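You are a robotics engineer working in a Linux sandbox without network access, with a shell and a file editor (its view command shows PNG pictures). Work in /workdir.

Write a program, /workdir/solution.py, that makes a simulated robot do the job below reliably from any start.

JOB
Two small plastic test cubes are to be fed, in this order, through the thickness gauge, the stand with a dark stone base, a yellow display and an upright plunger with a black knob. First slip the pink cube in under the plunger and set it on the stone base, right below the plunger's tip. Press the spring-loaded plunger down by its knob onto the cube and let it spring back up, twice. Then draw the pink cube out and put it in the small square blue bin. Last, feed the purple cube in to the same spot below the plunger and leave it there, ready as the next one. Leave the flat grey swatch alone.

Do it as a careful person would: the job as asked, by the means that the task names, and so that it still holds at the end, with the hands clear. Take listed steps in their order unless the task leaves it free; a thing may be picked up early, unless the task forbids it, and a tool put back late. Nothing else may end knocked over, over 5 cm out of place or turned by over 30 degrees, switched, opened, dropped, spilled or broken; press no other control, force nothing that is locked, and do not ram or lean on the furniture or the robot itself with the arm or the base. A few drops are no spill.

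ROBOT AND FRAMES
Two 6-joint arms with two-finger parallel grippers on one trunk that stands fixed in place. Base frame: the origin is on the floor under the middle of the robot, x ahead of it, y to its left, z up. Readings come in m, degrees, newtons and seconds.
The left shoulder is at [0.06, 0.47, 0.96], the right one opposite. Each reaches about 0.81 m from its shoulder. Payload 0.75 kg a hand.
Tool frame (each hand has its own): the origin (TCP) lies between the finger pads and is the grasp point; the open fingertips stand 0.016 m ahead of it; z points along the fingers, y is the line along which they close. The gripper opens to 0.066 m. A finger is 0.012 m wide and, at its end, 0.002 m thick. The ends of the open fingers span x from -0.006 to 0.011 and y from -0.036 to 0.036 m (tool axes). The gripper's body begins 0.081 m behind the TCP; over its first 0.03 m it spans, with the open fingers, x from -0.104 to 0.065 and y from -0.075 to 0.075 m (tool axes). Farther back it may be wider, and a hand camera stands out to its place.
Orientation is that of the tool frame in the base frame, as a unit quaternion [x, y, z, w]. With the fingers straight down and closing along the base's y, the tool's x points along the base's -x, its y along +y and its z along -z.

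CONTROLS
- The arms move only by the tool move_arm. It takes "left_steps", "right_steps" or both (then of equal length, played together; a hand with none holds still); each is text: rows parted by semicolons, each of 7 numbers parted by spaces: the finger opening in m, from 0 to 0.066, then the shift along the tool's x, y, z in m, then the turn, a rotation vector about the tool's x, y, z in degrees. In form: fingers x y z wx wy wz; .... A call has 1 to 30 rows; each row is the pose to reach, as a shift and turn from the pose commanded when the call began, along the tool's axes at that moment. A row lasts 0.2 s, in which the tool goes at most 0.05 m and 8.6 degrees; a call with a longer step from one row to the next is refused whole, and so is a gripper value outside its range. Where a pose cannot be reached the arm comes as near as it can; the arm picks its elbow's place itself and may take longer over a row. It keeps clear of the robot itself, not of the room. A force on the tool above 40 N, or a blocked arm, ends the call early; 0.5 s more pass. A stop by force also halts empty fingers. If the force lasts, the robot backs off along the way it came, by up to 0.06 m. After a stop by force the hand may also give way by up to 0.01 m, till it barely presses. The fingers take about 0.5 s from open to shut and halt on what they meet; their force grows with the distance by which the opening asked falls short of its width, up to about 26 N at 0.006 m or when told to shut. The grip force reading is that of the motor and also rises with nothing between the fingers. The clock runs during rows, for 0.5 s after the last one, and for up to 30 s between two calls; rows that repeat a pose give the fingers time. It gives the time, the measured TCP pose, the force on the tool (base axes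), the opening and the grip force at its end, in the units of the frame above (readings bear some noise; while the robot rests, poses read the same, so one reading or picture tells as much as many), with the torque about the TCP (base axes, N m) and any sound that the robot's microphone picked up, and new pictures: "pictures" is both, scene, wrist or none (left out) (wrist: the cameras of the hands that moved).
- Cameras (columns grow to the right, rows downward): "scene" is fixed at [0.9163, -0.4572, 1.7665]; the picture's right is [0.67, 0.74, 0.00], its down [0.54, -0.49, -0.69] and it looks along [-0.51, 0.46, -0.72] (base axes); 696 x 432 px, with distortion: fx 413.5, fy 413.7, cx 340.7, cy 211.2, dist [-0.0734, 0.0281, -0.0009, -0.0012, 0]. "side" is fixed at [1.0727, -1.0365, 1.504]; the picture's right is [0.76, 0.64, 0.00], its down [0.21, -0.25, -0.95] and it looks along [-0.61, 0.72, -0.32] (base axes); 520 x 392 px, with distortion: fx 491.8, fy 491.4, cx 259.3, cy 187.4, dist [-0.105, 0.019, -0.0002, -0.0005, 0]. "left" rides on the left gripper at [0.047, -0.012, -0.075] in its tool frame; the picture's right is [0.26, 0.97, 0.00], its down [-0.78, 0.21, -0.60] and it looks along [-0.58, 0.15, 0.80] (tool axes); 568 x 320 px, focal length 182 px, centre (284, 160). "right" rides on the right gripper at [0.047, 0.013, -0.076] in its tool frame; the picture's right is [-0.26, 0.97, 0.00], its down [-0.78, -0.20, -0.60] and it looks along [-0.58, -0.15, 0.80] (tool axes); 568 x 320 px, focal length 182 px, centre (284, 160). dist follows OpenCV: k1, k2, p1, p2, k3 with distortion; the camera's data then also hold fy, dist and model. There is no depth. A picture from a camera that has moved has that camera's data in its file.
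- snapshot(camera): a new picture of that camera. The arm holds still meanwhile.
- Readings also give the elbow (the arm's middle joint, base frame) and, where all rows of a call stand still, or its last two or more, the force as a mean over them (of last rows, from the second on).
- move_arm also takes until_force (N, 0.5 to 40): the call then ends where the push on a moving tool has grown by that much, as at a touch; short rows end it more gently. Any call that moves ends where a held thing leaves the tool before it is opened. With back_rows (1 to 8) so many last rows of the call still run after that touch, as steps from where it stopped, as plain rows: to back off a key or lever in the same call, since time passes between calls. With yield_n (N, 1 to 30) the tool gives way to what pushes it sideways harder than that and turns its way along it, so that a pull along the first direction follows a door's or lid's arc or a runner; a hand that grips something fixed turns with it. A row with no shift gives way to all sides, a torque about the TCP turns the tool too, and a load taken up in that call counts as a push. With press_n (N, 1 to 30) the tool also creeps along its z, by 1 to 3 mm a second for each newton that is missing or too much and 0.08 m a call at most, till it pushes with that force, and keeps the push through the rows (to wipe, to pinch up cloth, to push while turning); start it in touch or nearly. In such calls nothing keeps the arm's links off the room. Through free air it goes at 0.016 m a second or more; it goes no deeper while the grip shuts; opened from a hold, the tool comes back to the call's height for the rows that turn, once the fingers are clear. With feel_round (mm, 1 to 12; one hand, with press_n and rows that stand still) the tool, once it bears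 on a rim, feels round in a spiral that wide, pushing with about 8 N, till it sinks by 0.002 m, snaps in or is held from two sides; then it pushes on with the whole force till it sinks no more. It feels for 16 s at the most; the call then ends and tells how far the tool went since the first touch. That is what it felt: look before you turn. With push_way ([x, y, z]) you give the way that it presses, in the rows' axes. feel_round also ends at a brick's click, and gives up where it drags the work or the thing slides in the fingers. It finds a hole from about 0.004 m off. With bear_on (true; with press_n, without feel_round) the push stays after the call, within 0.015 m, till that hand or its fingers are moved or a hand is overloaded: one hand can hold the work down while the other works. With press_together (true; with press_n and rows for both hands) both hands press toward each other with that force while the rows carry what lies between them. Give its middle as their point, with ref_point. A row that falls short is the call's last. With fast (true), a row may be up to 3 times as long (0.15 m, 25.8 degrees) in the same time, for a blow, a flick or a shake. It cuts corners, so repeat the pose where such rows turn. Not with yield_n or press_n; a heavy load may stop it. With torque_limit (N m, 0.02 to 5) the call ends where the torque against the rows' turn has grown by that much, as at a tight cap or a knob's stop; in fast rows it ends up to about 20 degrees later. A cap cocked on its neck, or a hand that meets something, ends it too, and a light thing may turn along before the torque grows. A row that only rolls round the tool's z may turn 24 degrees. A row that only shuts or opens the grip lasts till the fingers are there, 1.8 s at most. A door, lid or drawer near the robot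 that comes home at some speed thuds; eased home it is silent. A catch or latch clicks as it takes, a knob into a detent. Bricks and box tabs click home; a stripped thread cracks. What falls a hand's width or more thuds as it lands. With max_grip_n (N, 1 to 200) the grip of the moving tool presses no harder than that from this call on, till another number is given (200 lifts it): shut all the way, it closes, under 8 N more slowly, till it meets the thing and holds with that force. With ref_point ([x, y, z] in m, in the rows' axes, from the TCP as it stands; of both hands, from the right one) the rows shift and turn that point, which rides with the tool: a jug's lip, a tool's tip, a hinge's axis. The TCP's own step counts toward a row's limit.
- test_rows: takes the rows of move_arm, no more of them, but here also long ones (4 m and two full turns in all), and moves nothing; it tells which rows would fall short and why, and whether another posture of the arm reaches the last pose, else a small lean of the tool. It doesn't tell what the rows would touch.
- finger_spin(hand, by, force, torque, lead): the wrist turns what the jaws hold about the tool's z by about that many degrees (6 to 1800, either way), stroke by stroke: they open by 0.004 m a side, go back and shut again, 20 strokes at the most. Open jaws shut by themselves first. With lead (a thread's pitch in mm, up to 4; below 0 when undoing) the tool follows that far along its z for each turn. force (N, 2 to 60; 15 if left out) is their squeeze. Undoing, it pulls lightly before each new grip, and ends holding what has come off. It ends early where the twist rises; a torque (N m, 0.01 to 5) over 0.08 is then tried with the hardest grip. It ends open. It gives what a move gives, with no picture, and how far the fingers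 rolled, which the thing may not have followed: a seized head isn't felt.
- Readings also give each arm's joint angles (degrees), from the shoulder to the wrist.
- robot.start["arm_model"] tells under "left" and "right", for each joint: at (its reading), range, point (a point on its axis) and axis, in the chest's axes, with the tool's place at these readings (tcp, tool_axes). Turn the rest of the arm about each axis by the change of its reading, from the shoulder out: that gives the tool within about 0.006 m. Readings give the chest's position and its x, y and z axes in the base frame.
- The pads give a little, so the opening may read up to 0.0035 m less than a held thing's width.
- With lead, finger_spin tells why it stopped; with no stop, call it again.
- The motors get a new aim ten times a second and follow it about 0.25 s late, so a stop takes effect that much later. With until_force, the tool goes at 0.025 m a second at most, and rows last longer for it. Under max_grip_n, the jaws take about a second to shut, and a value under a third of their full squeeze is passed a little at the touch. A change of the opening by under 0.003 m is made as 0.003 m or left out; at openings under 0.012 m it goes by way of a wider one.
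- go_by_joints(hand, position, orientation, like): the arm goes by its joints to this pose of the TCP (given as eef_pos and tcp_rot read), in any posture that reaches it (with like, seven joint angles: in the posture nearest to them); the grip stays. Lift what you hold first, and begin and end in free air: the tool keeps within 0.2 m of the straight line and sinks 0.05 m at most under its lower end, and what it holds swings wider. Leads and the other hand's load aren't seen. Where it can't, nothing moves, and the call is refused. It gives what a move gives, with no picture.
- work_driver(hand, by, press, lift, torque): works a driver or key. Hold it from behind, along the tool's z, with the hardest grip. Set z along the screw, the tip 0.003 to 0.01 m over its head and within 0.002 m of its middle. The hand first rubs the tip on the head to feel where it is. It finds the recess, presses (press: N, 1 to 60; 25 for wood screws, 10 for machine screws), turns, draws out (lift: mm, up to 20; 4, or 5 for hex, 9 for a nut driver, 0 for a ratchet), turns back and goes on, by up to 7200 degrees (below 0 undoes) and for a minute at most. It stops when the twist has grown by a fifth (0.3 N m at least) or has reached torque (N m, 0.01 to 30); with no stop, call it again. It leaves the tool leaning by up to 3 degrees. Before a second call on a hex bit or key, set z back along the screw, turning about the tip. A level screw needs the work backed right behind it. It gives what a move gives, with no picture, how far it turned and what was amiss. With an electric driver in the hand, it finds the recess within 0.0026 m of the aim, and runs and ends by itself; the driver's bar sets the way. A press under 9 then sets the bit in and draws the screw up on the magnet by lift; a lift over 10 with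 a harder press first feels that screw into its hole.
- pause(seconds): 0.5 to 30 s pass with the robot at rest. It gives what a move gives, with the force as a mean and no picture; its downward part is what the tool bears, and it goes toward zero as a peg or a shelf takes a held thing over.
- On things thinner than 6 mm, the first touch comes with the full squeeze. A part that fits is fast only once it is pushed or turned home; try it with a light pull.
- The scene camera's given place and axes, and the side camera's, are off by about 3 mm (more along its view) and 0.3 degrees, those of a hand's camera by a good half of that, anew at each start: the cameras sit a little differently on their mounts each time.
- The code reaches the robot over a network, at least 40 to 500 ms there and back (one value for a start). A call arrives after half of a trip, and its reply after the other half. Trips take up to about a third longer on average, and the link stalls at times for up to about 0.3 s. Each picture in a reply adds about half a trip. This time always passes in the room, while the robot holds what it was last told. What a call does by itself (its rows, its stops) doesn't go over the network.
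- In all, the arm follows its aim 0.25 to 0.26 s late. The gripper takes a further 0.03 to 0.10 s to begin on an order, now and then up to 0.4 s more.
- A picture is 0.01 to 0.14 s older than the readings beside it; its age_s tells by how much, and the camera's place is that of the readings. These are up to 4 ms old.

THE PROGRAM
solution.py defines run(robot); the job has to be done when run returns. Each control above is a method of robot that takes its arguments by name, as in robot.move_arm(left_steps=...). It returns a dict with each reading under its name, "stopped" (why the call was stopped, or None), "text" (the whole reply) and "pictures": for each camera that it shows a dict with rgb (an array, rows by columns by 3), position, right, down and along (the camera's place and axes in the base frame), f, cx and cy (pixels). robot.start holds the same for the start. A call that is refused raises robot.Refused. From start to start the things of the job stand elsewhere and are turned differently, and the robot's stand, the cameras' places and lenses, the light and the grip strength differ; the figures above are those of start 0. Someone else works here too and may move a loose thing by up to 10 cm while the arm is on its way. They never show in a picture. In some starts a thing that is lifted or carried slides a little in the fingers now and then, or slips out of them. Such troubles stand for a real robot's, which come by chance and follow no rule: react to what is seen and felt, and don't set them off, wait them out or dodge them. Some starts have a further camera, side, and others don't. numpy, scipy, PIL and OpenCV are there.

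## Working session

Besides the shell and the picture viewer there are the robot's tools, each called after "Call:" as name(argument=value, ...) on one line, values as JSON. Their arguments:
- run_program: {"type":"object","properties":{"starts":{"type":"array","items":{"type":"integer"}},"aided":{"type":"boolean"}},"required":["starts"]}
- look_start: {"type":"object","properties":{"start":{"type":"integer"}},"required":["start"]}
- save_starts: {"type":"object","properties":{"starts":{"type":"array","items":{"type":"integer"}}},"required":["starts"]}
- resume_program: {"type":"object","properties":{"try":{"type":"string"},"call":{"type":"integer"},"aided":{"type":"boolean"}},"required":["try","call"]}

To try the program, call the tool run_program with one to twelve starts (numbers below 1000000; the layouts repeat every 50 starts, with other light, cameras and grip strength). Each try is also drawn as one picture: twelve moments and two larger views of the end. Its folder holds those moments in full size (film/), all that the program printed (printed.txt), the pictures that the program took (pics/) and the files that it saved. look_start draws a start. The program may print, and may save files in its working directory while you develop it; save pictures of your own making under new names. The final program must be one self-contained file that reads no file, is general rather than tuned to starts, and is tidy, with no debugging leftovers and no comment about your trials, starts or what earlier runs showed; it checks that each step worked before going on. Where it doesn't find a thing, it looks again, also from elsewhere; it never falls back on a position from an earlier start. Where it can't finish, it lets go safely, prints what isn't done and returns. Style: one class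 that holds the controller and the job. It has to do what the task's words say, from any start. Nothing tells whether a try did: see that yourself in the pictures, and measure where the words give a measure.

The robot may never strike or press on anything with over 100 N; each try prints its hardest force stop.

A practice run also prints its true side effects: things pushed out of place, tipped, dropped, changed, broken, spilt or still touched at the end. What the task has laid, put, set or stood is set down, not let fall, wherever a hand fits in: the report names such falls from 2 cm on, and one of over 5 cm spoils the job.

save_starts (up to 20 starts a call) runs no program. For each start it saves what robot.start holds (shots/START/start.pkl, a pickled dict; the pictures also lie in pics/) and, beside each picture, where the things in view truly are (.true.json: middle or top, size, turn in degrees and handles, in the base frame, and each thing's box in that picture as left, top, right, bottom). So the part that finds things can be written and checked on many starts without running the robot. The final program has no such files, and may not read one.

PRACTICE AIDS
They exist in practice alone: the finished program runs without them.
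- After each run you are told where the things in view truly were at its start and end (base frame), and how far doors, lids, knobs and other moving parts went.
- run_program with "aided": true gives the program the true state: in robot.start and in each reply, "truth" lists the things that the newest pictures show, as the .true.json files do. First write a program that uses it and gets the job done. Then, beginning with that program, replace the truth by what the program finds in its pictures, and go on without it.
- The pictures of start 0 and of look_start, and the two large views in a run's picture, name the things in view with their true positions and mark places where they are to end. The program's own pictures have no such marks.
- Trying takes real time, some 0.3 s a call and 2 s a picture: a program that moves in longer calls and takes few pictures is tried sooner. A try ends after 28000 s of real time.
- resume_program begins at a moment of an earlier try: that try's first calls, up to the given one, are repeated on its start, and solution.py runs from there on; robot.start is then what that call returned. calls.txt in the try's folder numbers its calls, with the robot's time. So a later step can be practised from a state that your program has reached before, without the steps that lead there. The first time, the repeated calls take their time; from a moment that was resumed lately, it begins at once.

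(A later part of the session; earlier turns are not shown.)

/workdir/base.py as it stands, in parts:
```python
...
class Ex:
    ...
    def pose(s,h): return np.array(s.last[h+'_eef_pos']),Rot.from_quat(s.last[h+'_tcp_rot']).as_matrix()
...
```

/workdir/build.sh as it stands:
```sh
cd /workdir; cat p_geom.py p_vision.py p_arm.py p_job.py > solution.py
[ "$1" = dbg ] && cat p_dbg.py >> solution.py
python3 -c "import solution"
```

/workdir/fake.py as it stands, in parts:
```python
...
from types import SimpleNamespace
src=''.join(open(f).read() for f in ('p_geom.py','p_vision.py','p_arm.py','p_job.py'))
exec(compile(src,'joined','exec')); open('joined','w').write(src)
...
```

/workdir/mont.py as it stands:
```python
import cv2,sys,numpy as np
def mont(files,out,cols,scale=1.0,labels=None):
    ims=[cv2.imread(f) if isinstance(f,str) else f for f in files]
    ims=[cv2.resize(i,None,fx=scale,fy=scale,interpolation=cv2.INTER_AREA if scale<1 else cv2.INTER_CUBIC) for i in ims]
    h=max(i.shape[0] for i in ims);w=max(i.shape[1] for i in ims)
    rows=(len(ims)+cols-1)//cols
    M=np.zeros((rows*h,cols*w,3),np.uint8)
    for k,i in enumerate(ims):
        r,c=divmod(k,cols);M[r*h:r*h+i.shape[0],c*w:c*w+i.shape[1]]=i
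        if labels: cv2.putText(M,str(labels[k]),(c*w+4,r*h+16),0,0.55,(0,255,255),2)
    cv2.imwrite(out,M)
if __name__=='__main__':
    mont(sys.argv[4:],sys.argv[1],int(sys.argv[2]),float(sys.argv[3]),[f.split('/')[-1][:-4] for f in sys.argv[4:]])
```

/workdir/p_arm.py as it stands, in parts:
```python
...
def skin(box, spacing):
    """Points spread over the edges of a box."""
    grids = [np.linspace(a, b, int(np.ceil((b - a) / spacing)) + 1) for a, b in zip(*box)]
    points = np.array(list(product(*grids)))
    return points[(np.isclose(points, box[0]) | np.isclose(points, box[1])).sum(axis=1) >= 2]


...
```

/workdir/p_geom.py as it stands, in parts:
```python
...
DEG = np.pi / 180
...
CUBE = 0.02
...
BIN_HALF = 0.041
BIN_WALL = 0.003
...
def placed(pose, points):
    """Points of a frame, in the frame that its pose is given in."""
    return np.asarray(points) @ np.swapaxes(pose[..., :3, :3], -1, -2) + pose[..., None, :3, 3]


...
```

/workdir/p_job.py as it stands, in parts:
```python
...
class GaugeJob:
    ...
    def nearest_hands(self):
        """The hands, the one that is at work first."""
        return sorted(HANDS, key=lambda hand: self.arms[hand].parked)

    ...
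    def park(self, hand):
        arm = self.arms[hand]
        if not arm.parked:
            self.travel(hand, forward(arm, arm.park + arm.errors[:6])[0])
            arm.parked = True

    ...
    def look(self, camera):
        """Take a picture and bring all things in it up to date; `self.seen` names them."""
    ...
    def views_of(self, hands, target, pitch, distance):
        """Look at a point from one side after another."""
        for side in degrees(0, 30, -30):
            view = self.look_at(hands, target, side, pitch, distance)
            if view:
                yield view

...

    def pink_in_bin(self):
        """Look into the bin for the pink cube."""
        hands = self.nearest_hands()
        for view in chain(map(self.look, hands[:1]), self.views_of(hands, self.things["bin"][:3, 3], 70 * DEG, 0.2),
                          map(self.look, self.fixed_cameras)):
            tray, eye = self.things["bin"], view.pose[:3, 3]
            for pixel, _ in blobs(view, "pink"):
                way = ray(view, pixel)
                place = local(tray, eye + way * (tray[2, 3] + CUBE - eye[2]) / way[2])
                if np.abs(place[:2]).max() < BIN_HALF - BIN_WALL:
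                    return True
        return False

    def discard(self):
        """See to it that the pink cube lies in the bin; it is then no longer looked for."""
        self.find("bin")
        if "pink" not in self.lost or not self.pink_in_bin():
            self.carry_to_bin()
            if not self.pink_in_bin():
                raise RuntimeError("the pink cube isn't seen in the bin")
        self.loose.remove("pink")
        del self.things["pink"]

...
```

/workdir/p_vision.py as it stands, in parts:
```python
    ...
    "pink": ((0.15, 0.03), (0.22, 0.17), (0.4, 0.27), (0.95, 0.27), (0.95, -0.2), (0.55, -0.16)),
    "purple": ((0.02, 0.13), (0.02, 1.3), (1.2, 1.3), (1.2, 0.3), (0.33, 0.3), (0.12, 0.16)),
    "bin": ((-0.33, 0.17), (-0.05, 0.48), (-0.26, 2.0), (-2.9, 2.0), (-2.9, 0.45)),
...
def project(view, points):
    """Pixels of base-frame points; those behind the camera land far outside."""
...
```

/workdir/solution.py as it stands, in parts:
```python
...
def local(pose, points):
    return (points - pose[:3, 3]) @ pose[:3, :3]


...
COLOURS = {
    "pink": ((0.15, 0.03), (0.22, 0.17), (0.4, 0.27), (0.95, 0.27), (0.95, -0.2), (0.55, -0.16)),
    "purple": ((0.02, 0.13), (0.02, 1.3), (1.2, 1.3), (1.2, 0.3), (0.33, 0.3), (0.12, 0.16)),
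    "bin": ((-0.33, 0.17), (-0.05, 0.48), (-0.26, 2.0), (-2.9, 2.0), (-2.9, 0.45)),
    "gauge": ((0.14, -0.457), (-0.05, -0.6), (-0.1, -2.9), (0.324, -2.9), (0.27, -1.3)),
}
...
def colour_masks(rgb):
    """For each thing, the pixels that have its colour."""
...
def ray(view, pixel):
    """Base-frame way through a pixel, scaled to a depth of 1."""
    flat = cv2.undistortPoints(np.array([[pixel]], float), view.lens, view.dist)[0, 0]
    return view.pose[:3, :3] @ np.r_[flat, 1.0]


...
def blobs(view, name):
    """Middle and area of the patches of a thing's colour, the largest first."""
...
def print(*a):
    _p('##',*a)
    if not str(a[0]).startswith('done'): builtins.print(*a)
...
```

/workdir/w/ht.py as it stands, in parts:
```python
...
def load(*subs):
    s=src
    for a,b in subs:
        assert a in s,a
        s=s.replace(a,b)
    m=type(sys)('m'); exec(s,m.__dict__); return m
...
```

View /workdir/w/m167b.png

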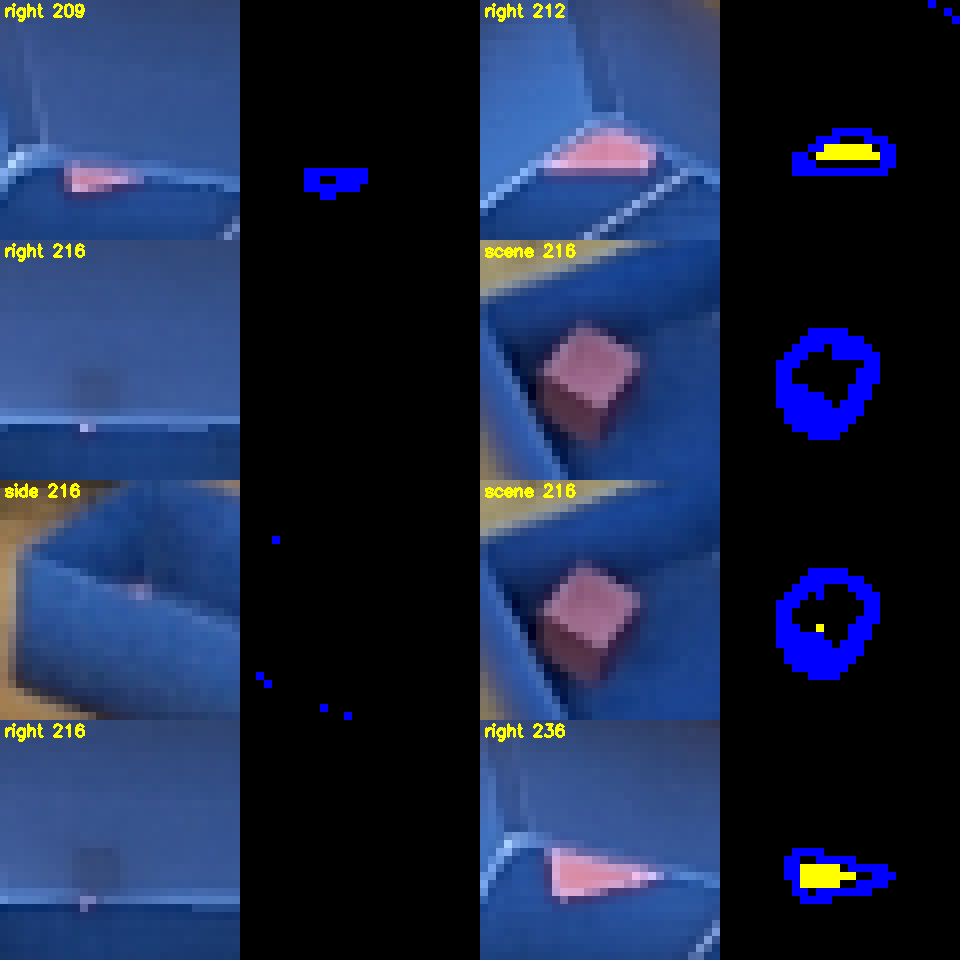

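```bash
cd /workdir && cat > pb2.py <<'EOF'
import pickle,cv2,numpy as np,sys,glob,re
from types import SimpleNamespace
from multiprocessing import Pool
import solution as S
S.COLOURS['tinted']=((0.15,0.03),(0.02,0.2),(0.02,0.9),(1.2,0.9),(0.95,-0.2),(0.55,-0.16))
def test(v,tray,name):
    eye=v.pose[:3,3]
    for pixel,area in S.blobs(v,name):
        way=S.ray(v,pixel); place=S.local(tray,eye+way*(tray[2,3]+S.CUBE-eye[2])/way[2])
        if np.abs(place[:2]).max()<S.BIN_HALF-S.BIN_WALL and way[2]<0: return area
    return 0
def one(d):
    try: L=pickle.load(open(d+'/log.pkl','rb')); T=open(d+'/dbg.txt').read()
    except Exception: return
    # release time: last picture with pink held
    held=[i for i,e in enumerate(L) if e.get('held') and e['held'][0]=='pink']
    if not held or 'done: put the pink' not in T and '167' not in d: return
    fp=[];tp={}
    for i,e in enumerate(L):
        if 'bin' not in e['things']: continue
        rgb=e['rgb'].astype('f4')
        v=SimpleNamespace(pose=e['pose'],lens=e['lens'],dist=e['dist'],rgb=rgb,masks=S.colour_masks(rgb),blind=e['blind'])
        a,b=test(v,e['things']['bin'],'pink'),test(v,e['things']['bin'],'tinted')
        if i<=held[-1]:
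            if a or b: fp.append((e['cam'],int(e['t']),a,b))
        else: tp.setdefault(e['cam'],[]).append((int(a),int(b)))
    return d,fp,tp,[e['pose'][:3,3].round(2) for e in L if e['cam']=='scene'][0]
if __name__=='__main__':
  ds=sorted(sum((glob.glob(f'runs/{r}_start*') for r in sys.argv[1:]),[]))
  for r in Pool(8).map(one,ds):
    if r: print(r[0][5:],r[3],'FP',r[1],'| scene',r[2].get('scene',[])[:2],'hand',(r[2].get('right') or r[2].get('left'))[:3])
EOF
python3 pb2.py 011 012 013 014 016 024 025
```

```text
011_start14 [ 0.81 -0.43  1.81] FP [] | scene [(71, 156), (71, 156)] hand [(78, 184), (0, 0), (0, 0)]
011_start15 [ 0.51 -0.65  1.79] FP [] | scene [(40, 83), (40, 122)] hand [(209, 426), (0, 0), (0, 0)]
011_start16 [-0.05  0.49  1.85] FP [] | scene [(44, 105), (44, 106)] hand [(210, 517), (0, 0), (0, 0)]
011_start17 [ 0.64 -0.78  1.62] FP [] | scene [(30, 68), (41, 114)] hand [(0, 0), (0, 52), (28, 98)]
011_start18 [ 1.31 -0.55  1.84] FP [] | scene [(30, 133), (30, 134)] hand [(0, 0), (104, 199), (0, 0)]
011_start19 [0.12 0.55 1.88] FP [] | scene [(48, 116), (48, 113)] hand [(238, 511), (0, 0), (0, 0)]
011_start20 [ 0.28 -0.7   1.84] FP [] | scene [(36, 150), (33, 150)] hand [(273, 463), (0, 0), (0, 0)]
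011_start21 [-0.18 -0.52  1.77] FP [] | scene [(0, 0), (0, 0)] hand [(290, 455), (0, 0), (0, 0)]
011_start22 [0.39 0.27 2.05] FP [] | scene [(88, 144), (88, 150)] hand [(0, 0), (0, 17), (0, 67)]
011_start23 [ 0.87 -0.6   1.72] FP [] | scene [(64, 152), (65, 145)] hand [(314, 530), (0, 0), (0, 0)]
012_start24 [ 0.73 -0.73  1.62] FP [] | scene [(63, 169), (62, 170)] hand [(297, 500), (0, 0), (0, 0)]
012_start25 [ 0.92 -0.61  1.65] FP [] | scene [(74, 185), (74, 185)] hand [(309, 539), (0, 0), (0, 0)]
012_start26 [ 0.64 -0.68  1.76] FP [] | scene [(57, 135), (57, 131)] hand [(0, 0), (98, 203), (0, 0)]
012_start27 [ 0.26 -0.69  1.82] FP [] | scene [(88, 186), (75, 182)] hand [(256, 439), (0, 0), (0, 0)]
012_start28 [ 0.31 -0.74  1.72] FP [] | scene [(57, 161), (59, 146)] hand [(0, 0), (0, 102), (0, 42)]
012_start29 [ 0.61 -0.52  1.9 ] FP [] | scene [(63, 158), (63, 160)] hand [(0, 0), (60, 134), (0, 0)]
012_start30 [0.1  0.6  1.83] FP [] | scene [(31, 87), (31, 87)] hand [(243, 415), (0, 0), (0, 0)]
012_start31 [ 0.33 -0.57  1.89] FP [] | scene [(58, 124), (58, 123)] hand [(0, 0), (0, 64), (0, 0)]
013_start33 [ 0.76 -0.56  1.8 ] FP [] | scene [(60, 154), (64, 154)] hand [(236, 413), (0, 0), (0, 0)]
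013_start34 [0.44 0.56 1.89] FP [] | scene [(21, 141), (18, 140)] hand [(0, 95), (172, 317), (0, 0)]
013_start35 [ 1.11 -0.3   1.72] FP [] | scene [(67, 143), (66, 143)] hand [(0, 0), (50, 127), (0, 0)]
013_start36 [ 0.2  -0.04  2.07] FP [] | scene [(60, 140), (60, 136)] hand [(110, 222), (0, 0), (0, 0)]
013_start37 [ 1.05 -0.1   1.74] FP [] | scene [(74, 182), (74, 182)] hand [(0, 139), (187, 378), (0, 0)]
013_start38 [-0.21 -0.6   1.69] FP [] | scene [(0, 0), (0, 0)] hand [(174, 297), (0, 0), (0, 0)]
013_start39 [ 1.   -0.28  1.86] FP [] | scene [(57, 136), (57, 136)] hand [(0, 0), (81, 155), (0, 0)]
013_start40 [ 0.21 -0.66  1.87] FP [] | scene [(39, 76), (62, 171)] hand [(251, 390), (0, 0), (0, 0)]
014_start32 [-0.04 -0.62  1.68] FP [] | scene [(0, 0), (0, 0)] hand [(0, 0), (93, 196), (0, 0)]
014_start41 [ 0.74 -1.06  1.8 ] FP [] | scene [(33, 98), (33, 98)] hand [(287, 473), (0, 0), (0, 0)]
014_start42 [ 0.16 -0.62  1.9 ] FP [] | scene [(91, 179), (73, 172)] hand [(211, 374), (0, 0), (0, 0)]
014_start43 [-0.1   0.66  2.17] FP [] | scene [(31, 66), (29, 65)] hand [(399, 608), (0, 0), (0, 0)]
014_start44 [ 0.37 -0.64  1.83] FP [] | scene [(31, 54), (70, 155)] hand [(0, 0), (0, 43), (74, 156)]
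014_start45 [-0.17  0.64  1.62] FP [] | scene [(0, 34), (0, 36)] hand [(101, 168), (0, 0), (0, 0)]
014_start46 [-0.13 -0.57  1.8 ] FP [] | scene [(0, 48), (0, 0)] hand [(226, 479), (0, 0), (0, 0)]
014_start47 [ 0.39 -0.65  1.82] FP [] | scene [(14, 65), (17, 65)] hand [(116, 191), (0, 0), (0, 0)]
014_start48 [-0.19 -0.57  1.72] FP [] | scene [(23, 28), (0, 0)] hand [(159, 241), (0, 0), (0, 0)]
014_start49 [-0.16  0.61  1.67] FP [] | scene [(0, 50), (0, 54)] hand [(261, 375), (0, 0), (0, 0)]
016_start100 [ 0.55 -0.82  1.64] FP [] | scene [(63, 161), (63, 161)] hand [(299, 539), (0, 0), (0, 0)]
016_start101 [ 0.59 -0.65  1.79] FP [] | scene [(30, 110), (33, 110)] hand [(0, 0), (78, 180), (0, 0)]
016_start102 [ 1.09 -0.19  1.68] FP [] | scene [(0, 0), (0, 0)] hand [(0, 0), (0, 0), (0, 0)]
016_start103 [-0.14  0.62  1.66] FP [] | scene [(25, 70), (25, 66)] hand [(220, 349), (0, 0), (0, 0)]
016_start104 [ 0.14 -0.48  1.9 ] FP [] | scene [(0, 65), (44, 145)] hand [(1775, 2190), (0, 0), (0, 0)]
016_start105 [ 0.46 -0.64  1.83] FP [] | scene [(62, 188), (61, 185)] hand [(0, 0), (72, 252), (0, 0)]
016_start106 [0.06 0.54 1.87] FP [] | scene [(0, 46), (26, 91)] hand [(306, 439), (0, 0), (0, 0)]
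016_start107 [ 0.28 -0.63  1.83] FP [] | scene [(0, 36), (67, 180)] hand [(75, 226), (0, 0), (0, 0)]
016_start108 [ 0.27 -0.72  1.81] FP [] | scene [(35, 44), (68, 166)] hand [(0, 0), (280, 454), (0, 0)]
016_start109 [0.2  0.14 2.07] FP [] | scene [(61, 129), (61, 126)] hand [(296, 691), (0, 0), (0, 0)]
024_start110 [ 0.38 -0.55  1.9 ] FP [('left', 71, 0, 24.5), ('left', 108, 0, 25.0)] | scene [(84, 168), (76, 166)] hand [(51, 131), (0, 0), (0, 0)]
024_start111 [ 0.27 -0.75  1.8 ] FP [] | scene [(101, 165), (66, 172)] hand [(280, 422), (0, 0), (0, 0)]
024_start112 [-0.16 -0.51  1.68] FP [] | scene [(0, 0), (22, 80)] hand [(0, 0), (120, 210), (0, 0)]
024_start113 [ 0.41 -0.69  1.84] FP [] | scene [(0, 0), (74, 167)] hand [(149, 266), (0, 0), (0, 0)]
024_start114 [ 0.91 -0.39  1.74] FP [] | scene [(65, 165), (61, 164)] hand [(236, 351), (0, 0), (0, 0)]
024_start115 [ 0.37 -0.55  1.9 ] FP [] | scene [(0, 0), (79, 176)] hand [(217, 310), (0, 0), (0, 0)]
024_start116 [ 0.33 -0.66  1.86] FP [('left', 24, 0, 72.5)] | scene [(0, 13), (76, 178)] hand [(299, 436), (0, 0), (0, 0)]
024_start117 [ 1.17 -0.05  1.72] FP [] | scene [(44, 141), (44, 142)] hand [(0, 0), (107, 253), (0, 0)]
025_start132 [ 0.5  -0.82  1.6 ] FP [] | scene [(13, 73), (13, 73)] hand [(0, 0), (0, 47), (0, 0)]
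025_start142 [0.47 0.28 2.05] FP [('right', 8, 0, 296.5)] | scene [(53, 142), (55, 145)] hand [(306, 464), (0, 0), (0, 0)]
025_start148 [ 0.54 -0.3   2.03] FP [] | scene [(76, 130), (78, 157)] hand [(397, 560), (0, 0), (0, 0)]
025_start152 [ 1.09 -0.35  1.59] FP [] | scene [(76, 183), (77, 183)] hand [(274, 451), (0, 0), (0, 0)]
025_start157 [ 0.21 -0.71  1.74] FP [] | scene [(57, 62), (84, 157)] hand [(0, 80), (86, 186), (0, 0)]
025_start158 [0.56 0.47 1.93] FP [] | scene [(84, 161), (85, 158)] hand [(348, 519), (0, 0), (0, 0)]
025_start166 [0.14 0.51 1.91] FP [] | scene [(52, 108), (45, 100)] hand [(344, 525), (0, 0), (0, 0)]
025_start167 [ 1.13 -0.28  1.7 ] FP [] | scene [(0, 140), (0, 140)] hand [(0, 0), (0, 20), (0, 64)]
```

```bash
cd /workdir && cat > pb3.py <<'EOF'
from pb2 import *
from mont import mont
ims=[]
for d,cam,t in (('024_start110','left',71),('024_start110','left',108),('024_start116','left',24),('025_start142','right',8)):
    for e in pickle.load(open(f'runs/{d}/log.pkl','rb')):
        if e['cam']==cam and int(e['t'])==t:
            rgb=e['rgb'].astype('f4'); v=SimpleNamespace(pose=e['pose'],lens=e['lens'],dist=e['dist'],rgb=rgb,masks=S.colour_masks(rgb),blind=e['blind'])
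            im=e['rgb'][...,::-1].copy(); tray=e['things']['bin']; eye=v.pose[:3,3]
            for p in S.project(v,S.placed(tray,S.skin(S.BIN_BOX,0.008))): cv2.circle(im,tuple(int(x) for x in p),1,(0,255,0),-1)
            for pixel,area in S.blobs(v,'tinted'):
                way=S.ray(v,pixel); place=S.local(tray,eye+way*(tray[2,3]+S.CUBE-eye[2])/way[2])
                if np.abs(place[:2]).max()<0.038: cv2.circle(im,tuple(int(x) for x in pixel),14,(0,0,255),1)
            ims.append(im); print(d,e['seen'])
mont(ims,'w/fp.png',2,1.0)
EOF
python3 pb3.py
```

```text
024_start110 {'bin', 'gauge', 'purple', 'pink'}
024_start110 {'bin', 'gauge', 'purple', 'pink'}
024_start116 {'gauge', 'purple', 'pink'}
025_start142 {'bin', 'gauge', 'purple', 'pink'}
```

View /workdir/w/fp.png

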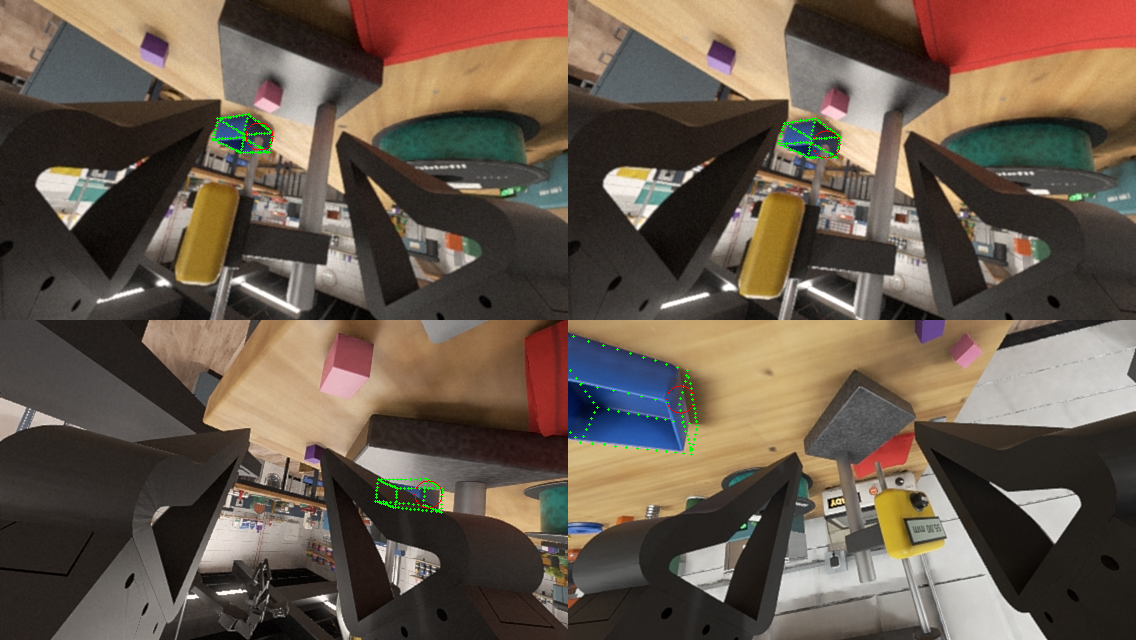

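```bash
cd /workdir && python3 - <<'EOF'
s=open('p_vision.py').read()
a='''    "purple": ((0.02, 0.13)'''
b='''    "pink amid blue": ((0.15, 0.03), (0.02, 0.2), (0.02, 0.9), (1.2, 0.9), (0.95, -0.2), (0.55, -0.16)),
    "purple": ((0.02, 0.13)'''
assert a in s
open('p_vision.py','w').write(s.replace(a,b,1))
s=open('p_job.py').read()
a=s[s.index('    def pink_in_bin(self):'):s.index('    def discard(self):')]
b='''    def bin_views(self):
        """Look into the bin from more and more places, since its walls hide much of its floor."""
        hands = self.nearest_hands()
        yield self.look(hands[0])
        for distance in (0.2, 0.32):
            yield from self.views_of(hands, self.things["bin"][:3, 3], 70 * DEG, distance)
        for hand in hands:
            self.park(hand)
        yield from map(self.look, self.fixed_cameras)

    def pink_in_bin(self):
        for view in self.bin_views():
            tray, eye = self.things["bin"], view.pose[:3, 3]
            for pixel, _ in blobs(view, "pink amid blue"):
                way = ray(view, pixel)
                place = local(tray, eye + way * (tray[2, 3] + CUBE - eye[2]) / way[2])
                if way[2] < 0 and np.abs(place[:2]).max() < BIN_HALF - BIN_WALL:
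                    return True
        return False

'''
open('p_job.py','w').write(s.replace(a,b))
EOF
sh build.sh dbg; cat fake.py | head -150; cat ff.sh
```

```text
import sys,time,traceback,numpy as np
from types import SimpleNamespace
src=''.join(open(f).read() for f in ('p_geom.py','p_vision.py','p_arm.py','p_job.py'))
exec(compile(src,'joined','exec')); open('joined','w').write(src)
from cam import load
USUAL_LAG[:]=0
class Ref(Exception): pass
def truth(s):
    st,T=load(s)
    A=[t for t in T if 'anvil' in t['name']][0]
    C=[t for t in T if 'calibration cube' in t['name'] and t['centre'][2]<.9 and t['centre'][0]<.6][:2];B=[t for t in T if 'printed tray' in t['name']][0]
    f=lambda p,z,y: frame(turn(2,y*DEG),[p[0],p[1],z])
    return st,dict(gauge=f(A['top'],.891,A['yaw']+90)@frame(turn(1,-1.3*DEG)),pink=f(C[0]['centre'],.87,C[0]['yaw']),purple=f(C[1]['centre'],.87,C[1]['yaw']),bin=f(B['centre'],.86,B['yaw']))
class Fake(GaugeJob):
    def __init__(s,n,mode,seed=0):
        st,s.T=truth(n); s.rng=np.random.default_rng(n*100+seed); s.mode=mode; s.out=[]; s.rows=0; s.looks=0; s.grip={}; s.minroom=1; s.moved=False; s.slips=0; s.notes=[]; s.minq=180
        def gbj(hand,position,orientation,like):
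            s.reading=dict(s.reading); s.reading[hand+'_eef_pos']=position; s.reading[hand+'_tcp_rot']=orientation; return s.reading
        super().__init__(SimpleNamespace(start=st,Refused=Ref,go_by_joints=gbj)); s.reading=dict(st)
    def free(s,name,p,yaw=0):
        g=s.T['gauge']; box=BIN_BOX if name=='bin' else CUBE_BOX; pts=placed(frame(turn(2,yaw),p),skin(box,.005)); pts[:,2]=.87
        if p[0]<.29: return False
        obs=[(g,GAUGE_PARTS['stone']),(g@frame(turn(2,45*DEG),[-.027,.155,0]),([-.035,-.015,-1],[.035,.015,1])),(g@frame(turn(2,45*DEG),[.083,.123,0]),([-.065,-.065,-1],[.065,.065,1]))]+[(g,b) for b in KEEP_OUT]
        obs+=[(s.T[o],BIN_BOX if o=='bin' else CUBE_BOX) for o in ('pink','purple','bin') if o!=name]
        if any(box_distance(local(pl,np.vstack([pts,np.r_[p[:2],.87]])),b).min()<.005 for pl,b in obs): return False
        if name=='bin' and any(box_distance(local(frame(turn(2,yaw),p),s.T[o][:3,3]),BIN_BOX)<.015 for o in CUBES): return False
        return min(np.hypot(*(p-a.shoulder)[:2]) for a in s.arms.values())<.78
    def shove(s,name,centre,lo,hi):
        for _ in range(200):
            a=s.rng.uniform(0,7); p=centre+s.rng.uniform(lo,hi)*np.array([np.cos(a),np.sin(a),0]); p[2]=.86 if name=='bin' else .87
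            yaw=heading(s.T[name]) if lo else s.rng.uniform(0,7)
            if s.free(name,p,yaw): s.T[name]=frame(turn(2,yaw),p); return
    def send(s,hand,aims,rest=1):
        arm=s.arms[hand]; aims=np.array(list(aims) or [arm.aim]); s.rows+=len(aims)+rest+3
        s.minq=min(s.minq,aims[:,2].min()/DEG)
        q=aims[-1]; s.top=max(getattr(s,'top',0),forward(arm,aims)[0][:,2,3].max()); s.front=min(getattr(s,'front',1),forward(arm,aims)[0][:,0,3].min() if arm.cube else 1); pose=forward(arm,q)[0]; s.reading['stopped']=None
        keep=s.things; s.things=dict(s.T); fp=s.first_places; s.first_places={'gauge':s.T['gauge']}
        ign=('knob','plunger','pink','purple') if arm.exit else ()
        room=s.clearance(hand,aims,s.reading[hand+'_gripper_width'],arm.held,ign,True).min() if not(arm.exit and arm.cube and len(aims)==1) else 1
        s.things=keep; s.first_places=fp
        if room<s.minroom: s.minroom=room; s.where=sys._getframe(2).f_code.co_name+'/'+sys._getframe(3).f_code.co_name
        g=s.T['gauge']; tip=local(g,placed(pose,[PRESS_POINT]))[0]
        if np.hypot(*tip[:2])<.012 and .15<tip[2]<KNOB_TOP-STROKE: pose=shifted(pose,(KNOB_TOP-STROKE-tip[2])*UP)
        if hand in s.grip:
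            n,h=s.grip[hand]; c=pose@h; low=placed(c,skin(CUBE_BOX,CUBE))[:,2].min()
            fl=.891 if box_distance(local(g,c[:3,3])*[1,1,0],GAUGE_PARTS['stone'])<=0 else .864 if np.abs(local(s.T['bin'],c[:3,3])[:2]).max()<.04 else .86
            if low<fl: pose=shifted(pose,(fl-low)*UP); c=pose@h
            s.T[n]=c
            if arm.opening>0:
                if low-fl>.012: s.notes.append(f'fall{(low-fl)*1000:.0f}')
                lean=c[:3,2]*[1,1,0]; s.T[n]=frame(turn(2,np.arctan2(pose[1,2],pose[0,2])),np.r_[c[:2,3],fl+.01]-.2*lean*.05); del s.grip[hand]
            elif s.mode=='slip' and len(aims)>3 and s.slips<2 and s.rng.random()<.15:
                s.slips+=1; del s.grip[hand]; s.notes.append('slip')
                if fl==.86: s.shove(n,c[:3,3].copy(),0,.04)
                if s.T[n] is c: s.T[n]=frame(turn(2,s.rng.uniform(0,7)),np.r_[c[:2,3],fl+.01])
        elif arm.opening==0 and s.reading[hand+'_gripper_width']>.02:
            for n in CUBES:
                d=local(pose,s.T[n][:3,3])-GRIP_POINT
                if np.hypot(d[0],d[2])<.009 and abs(d[1])<s.reading[hand+'_gripper_width']/2-.008:
                    h=np.linalg.inv(pose)@frame(turn(2,np.arctan2(pose[1,2],pose[0,2])),s.T[n][:3,3]); h[1,3]=0; s.grip[hand]=(n,h)
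        s.reading[hand+'_gripper_width']=.019 if hand in s.grip else arm.opening
        s.reading[hand+'_eef_pos']=pose[:3,3]; s.reading[hand+'_tcp_rot']=Rotation.from_matrix(pose[:3,:3]).as_quat()
        arm.aim=q
        if s.mode in('pink','purple','bin') and not s.moved and np.linalg.norm(pose[:3,3]-s.T[s.mode][:3,3])<.13:
            s.moved=True; s.shove(s.mode,s.T[s.mode][:3,3].copy(),.04,.1)
        if s.mode=='stone' and s.presses==2 and not s.moved and np.linalg.norm(pose[:3,3]-s.T['pink'][:3,3])<.1:
            s.moved=True
            while True:
                p=s.rng.uniform([-.042,-.047],[.082,.047])
                if .04<np.hypot(*p)<.1 and np.hypot(p[0]-.0656,p[1])>.028: break
            s.T['pink']=frame(s.T['pink'][:3,:3],placed(g,[[*p,.01]])[0]); s.notes.append(f'@{p[0]*1000:.0f},{p[1]*1000:.0f}')
        if arm.cube and hand not in s.grip:
            name,arm.cube,arm.held=arm.cube,None,None; s.note(name,s.tool(hand),BENCH,.02); s.lost.add(name); raise RuntimeError('slipped')
    def survey(s,view,close): 
        for n,p in s.T.items(): s.upd(n)
        return set(s.T)
    def upd(s,n): s.things[n]=s.T[n].copy(); s.first_places.setdefault(n,s.things[n]); s.lost.discard(n)
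    def look(s,cam):
        s.looks+=1; seen=set()
        if cam not in HANDS:
            for n in s.T:
                if not s.holder(n) and s.rng.random()<.6 and np.abs(local(s.T['bin'],s.T[n][:3,3])[:2]).max()>.04 or n=='bin' and s.rng.random()<.6: s.upd(n)
            return None
        arm=s.arms[cam]; v=s.__dict__.setdefault('v'+cam,None) or make_view(s.robot.start['pictures'][cam]); s.__dict__['v'+cam]=v
        tool=s.tool(cam); v.pose=tool@arm.camera; v.blind[:]=0
        if arm.cube: blind_out(v,placed(tool@arm.held,skin(CUBE_BOX,CUBE))); seen.add(arm.cube); arm.held=s.grip[cam][1]
        for finger in finger_sections(s.reading[cam+'_gripper_width'],FINGER[:,0]):
            for k in range(len(FINGER)-1): blind_out(v,placed(tool,finger[k:k+2].reshape(-1,3)))
        for n in s.T:
            if s.holder(n): continue
            v.solids={o:p for o,p in s.T.items() if not s.holder(o)} if n!='gauge' else {}
            sc=edge_scan(v,n,s.T[n],2); same=n not in s.lost and np.linalg.norm((s.T[n]-s.things[n])[:3,3])<.006
            if sc and sc.share>(.15 if n=='gauge' else .35 if same else .55) and (same or unit(v.pose[:3,3]-s.T[n][:3,3])[2]>.17): s.upd(n); seen.add(n)
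            elif n!='gauge' and not same and n not in s.lost:
                sc=edge_scan(v,n,s.things[n],2)
                if sc and sc.share>.6: s.lost.add(n)
        s.seen=seen; return v
    def knob_is_up(s,hand): return True
    def pink_in_bin(s):
        s.look(s.nearest_hands()[0])
        return np.abs(local(s.T['bin'],s.T['pink'][:3,3])[:2]).max()<.035
    def set_aside(s,hand):
        if s.arms[hand].cube: s.notes.append('aside')
        super().set_aside(hand)
    def pick(s,hand,name,rough):
        steep=rough
        s.notes.append(hand[0].upper()+name[1]+'!'*steep); super().pick(hand,name,steep)
if __name__=='__main__':
    mode=sys.argv[1]; ns=eval(sys.argv[2]); real=print
    for n in ns:
        out=[]; print=lambda *a: out.append(' '.join(map(str,a)))
        j=Fake(n,mode,int(sys.argv[3]) if len(sys.argv)>3 else 0); t=time.process_time()
        try: j.run()
        except Exception: out.append('not '+traceback.format_exc())
        bad=[o for o in out if not o.startswith('done') and not o.startswith('not done')]
        ok=not any(o.startswith('not') for o in out)
        real(n,'ok ' if ok else 'FAIL',f'{j.rows*.2:.0f}s L{j.looks} cpu{time.process_time()-t:.0f} room{j.minroom*1000:.0f}'+(f'({j.where})' if j.minroom<.003 else '')+f' el{j.minq:.0f} top{j.top:.2f} x{j.front:.2f}',' '.join(j.notes),'|',sorted(set(b.split(': ',1)[-1] if not b.startswith('not') else b for b in bad)) or '',flush=True)
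# usage: ff.sh mode seed
export OMP_NUM_THREADS=1
timeout 560 python3 fake.py $1 "range(0,50,2)" $2 > w/f1.txt 2>&1 &
timeout 560 python3 fake.py $1 "range(1,50,2)" $2 > w/f2.txt 2>&1; wait
cat w/f1.txt w/f2.txt | sort -n > w/f_$1.txt; echo "$1: ok $(grep -c ' ok ' w/f_$1.txt) of $(wc -l < w/f_$1.txt)"
```

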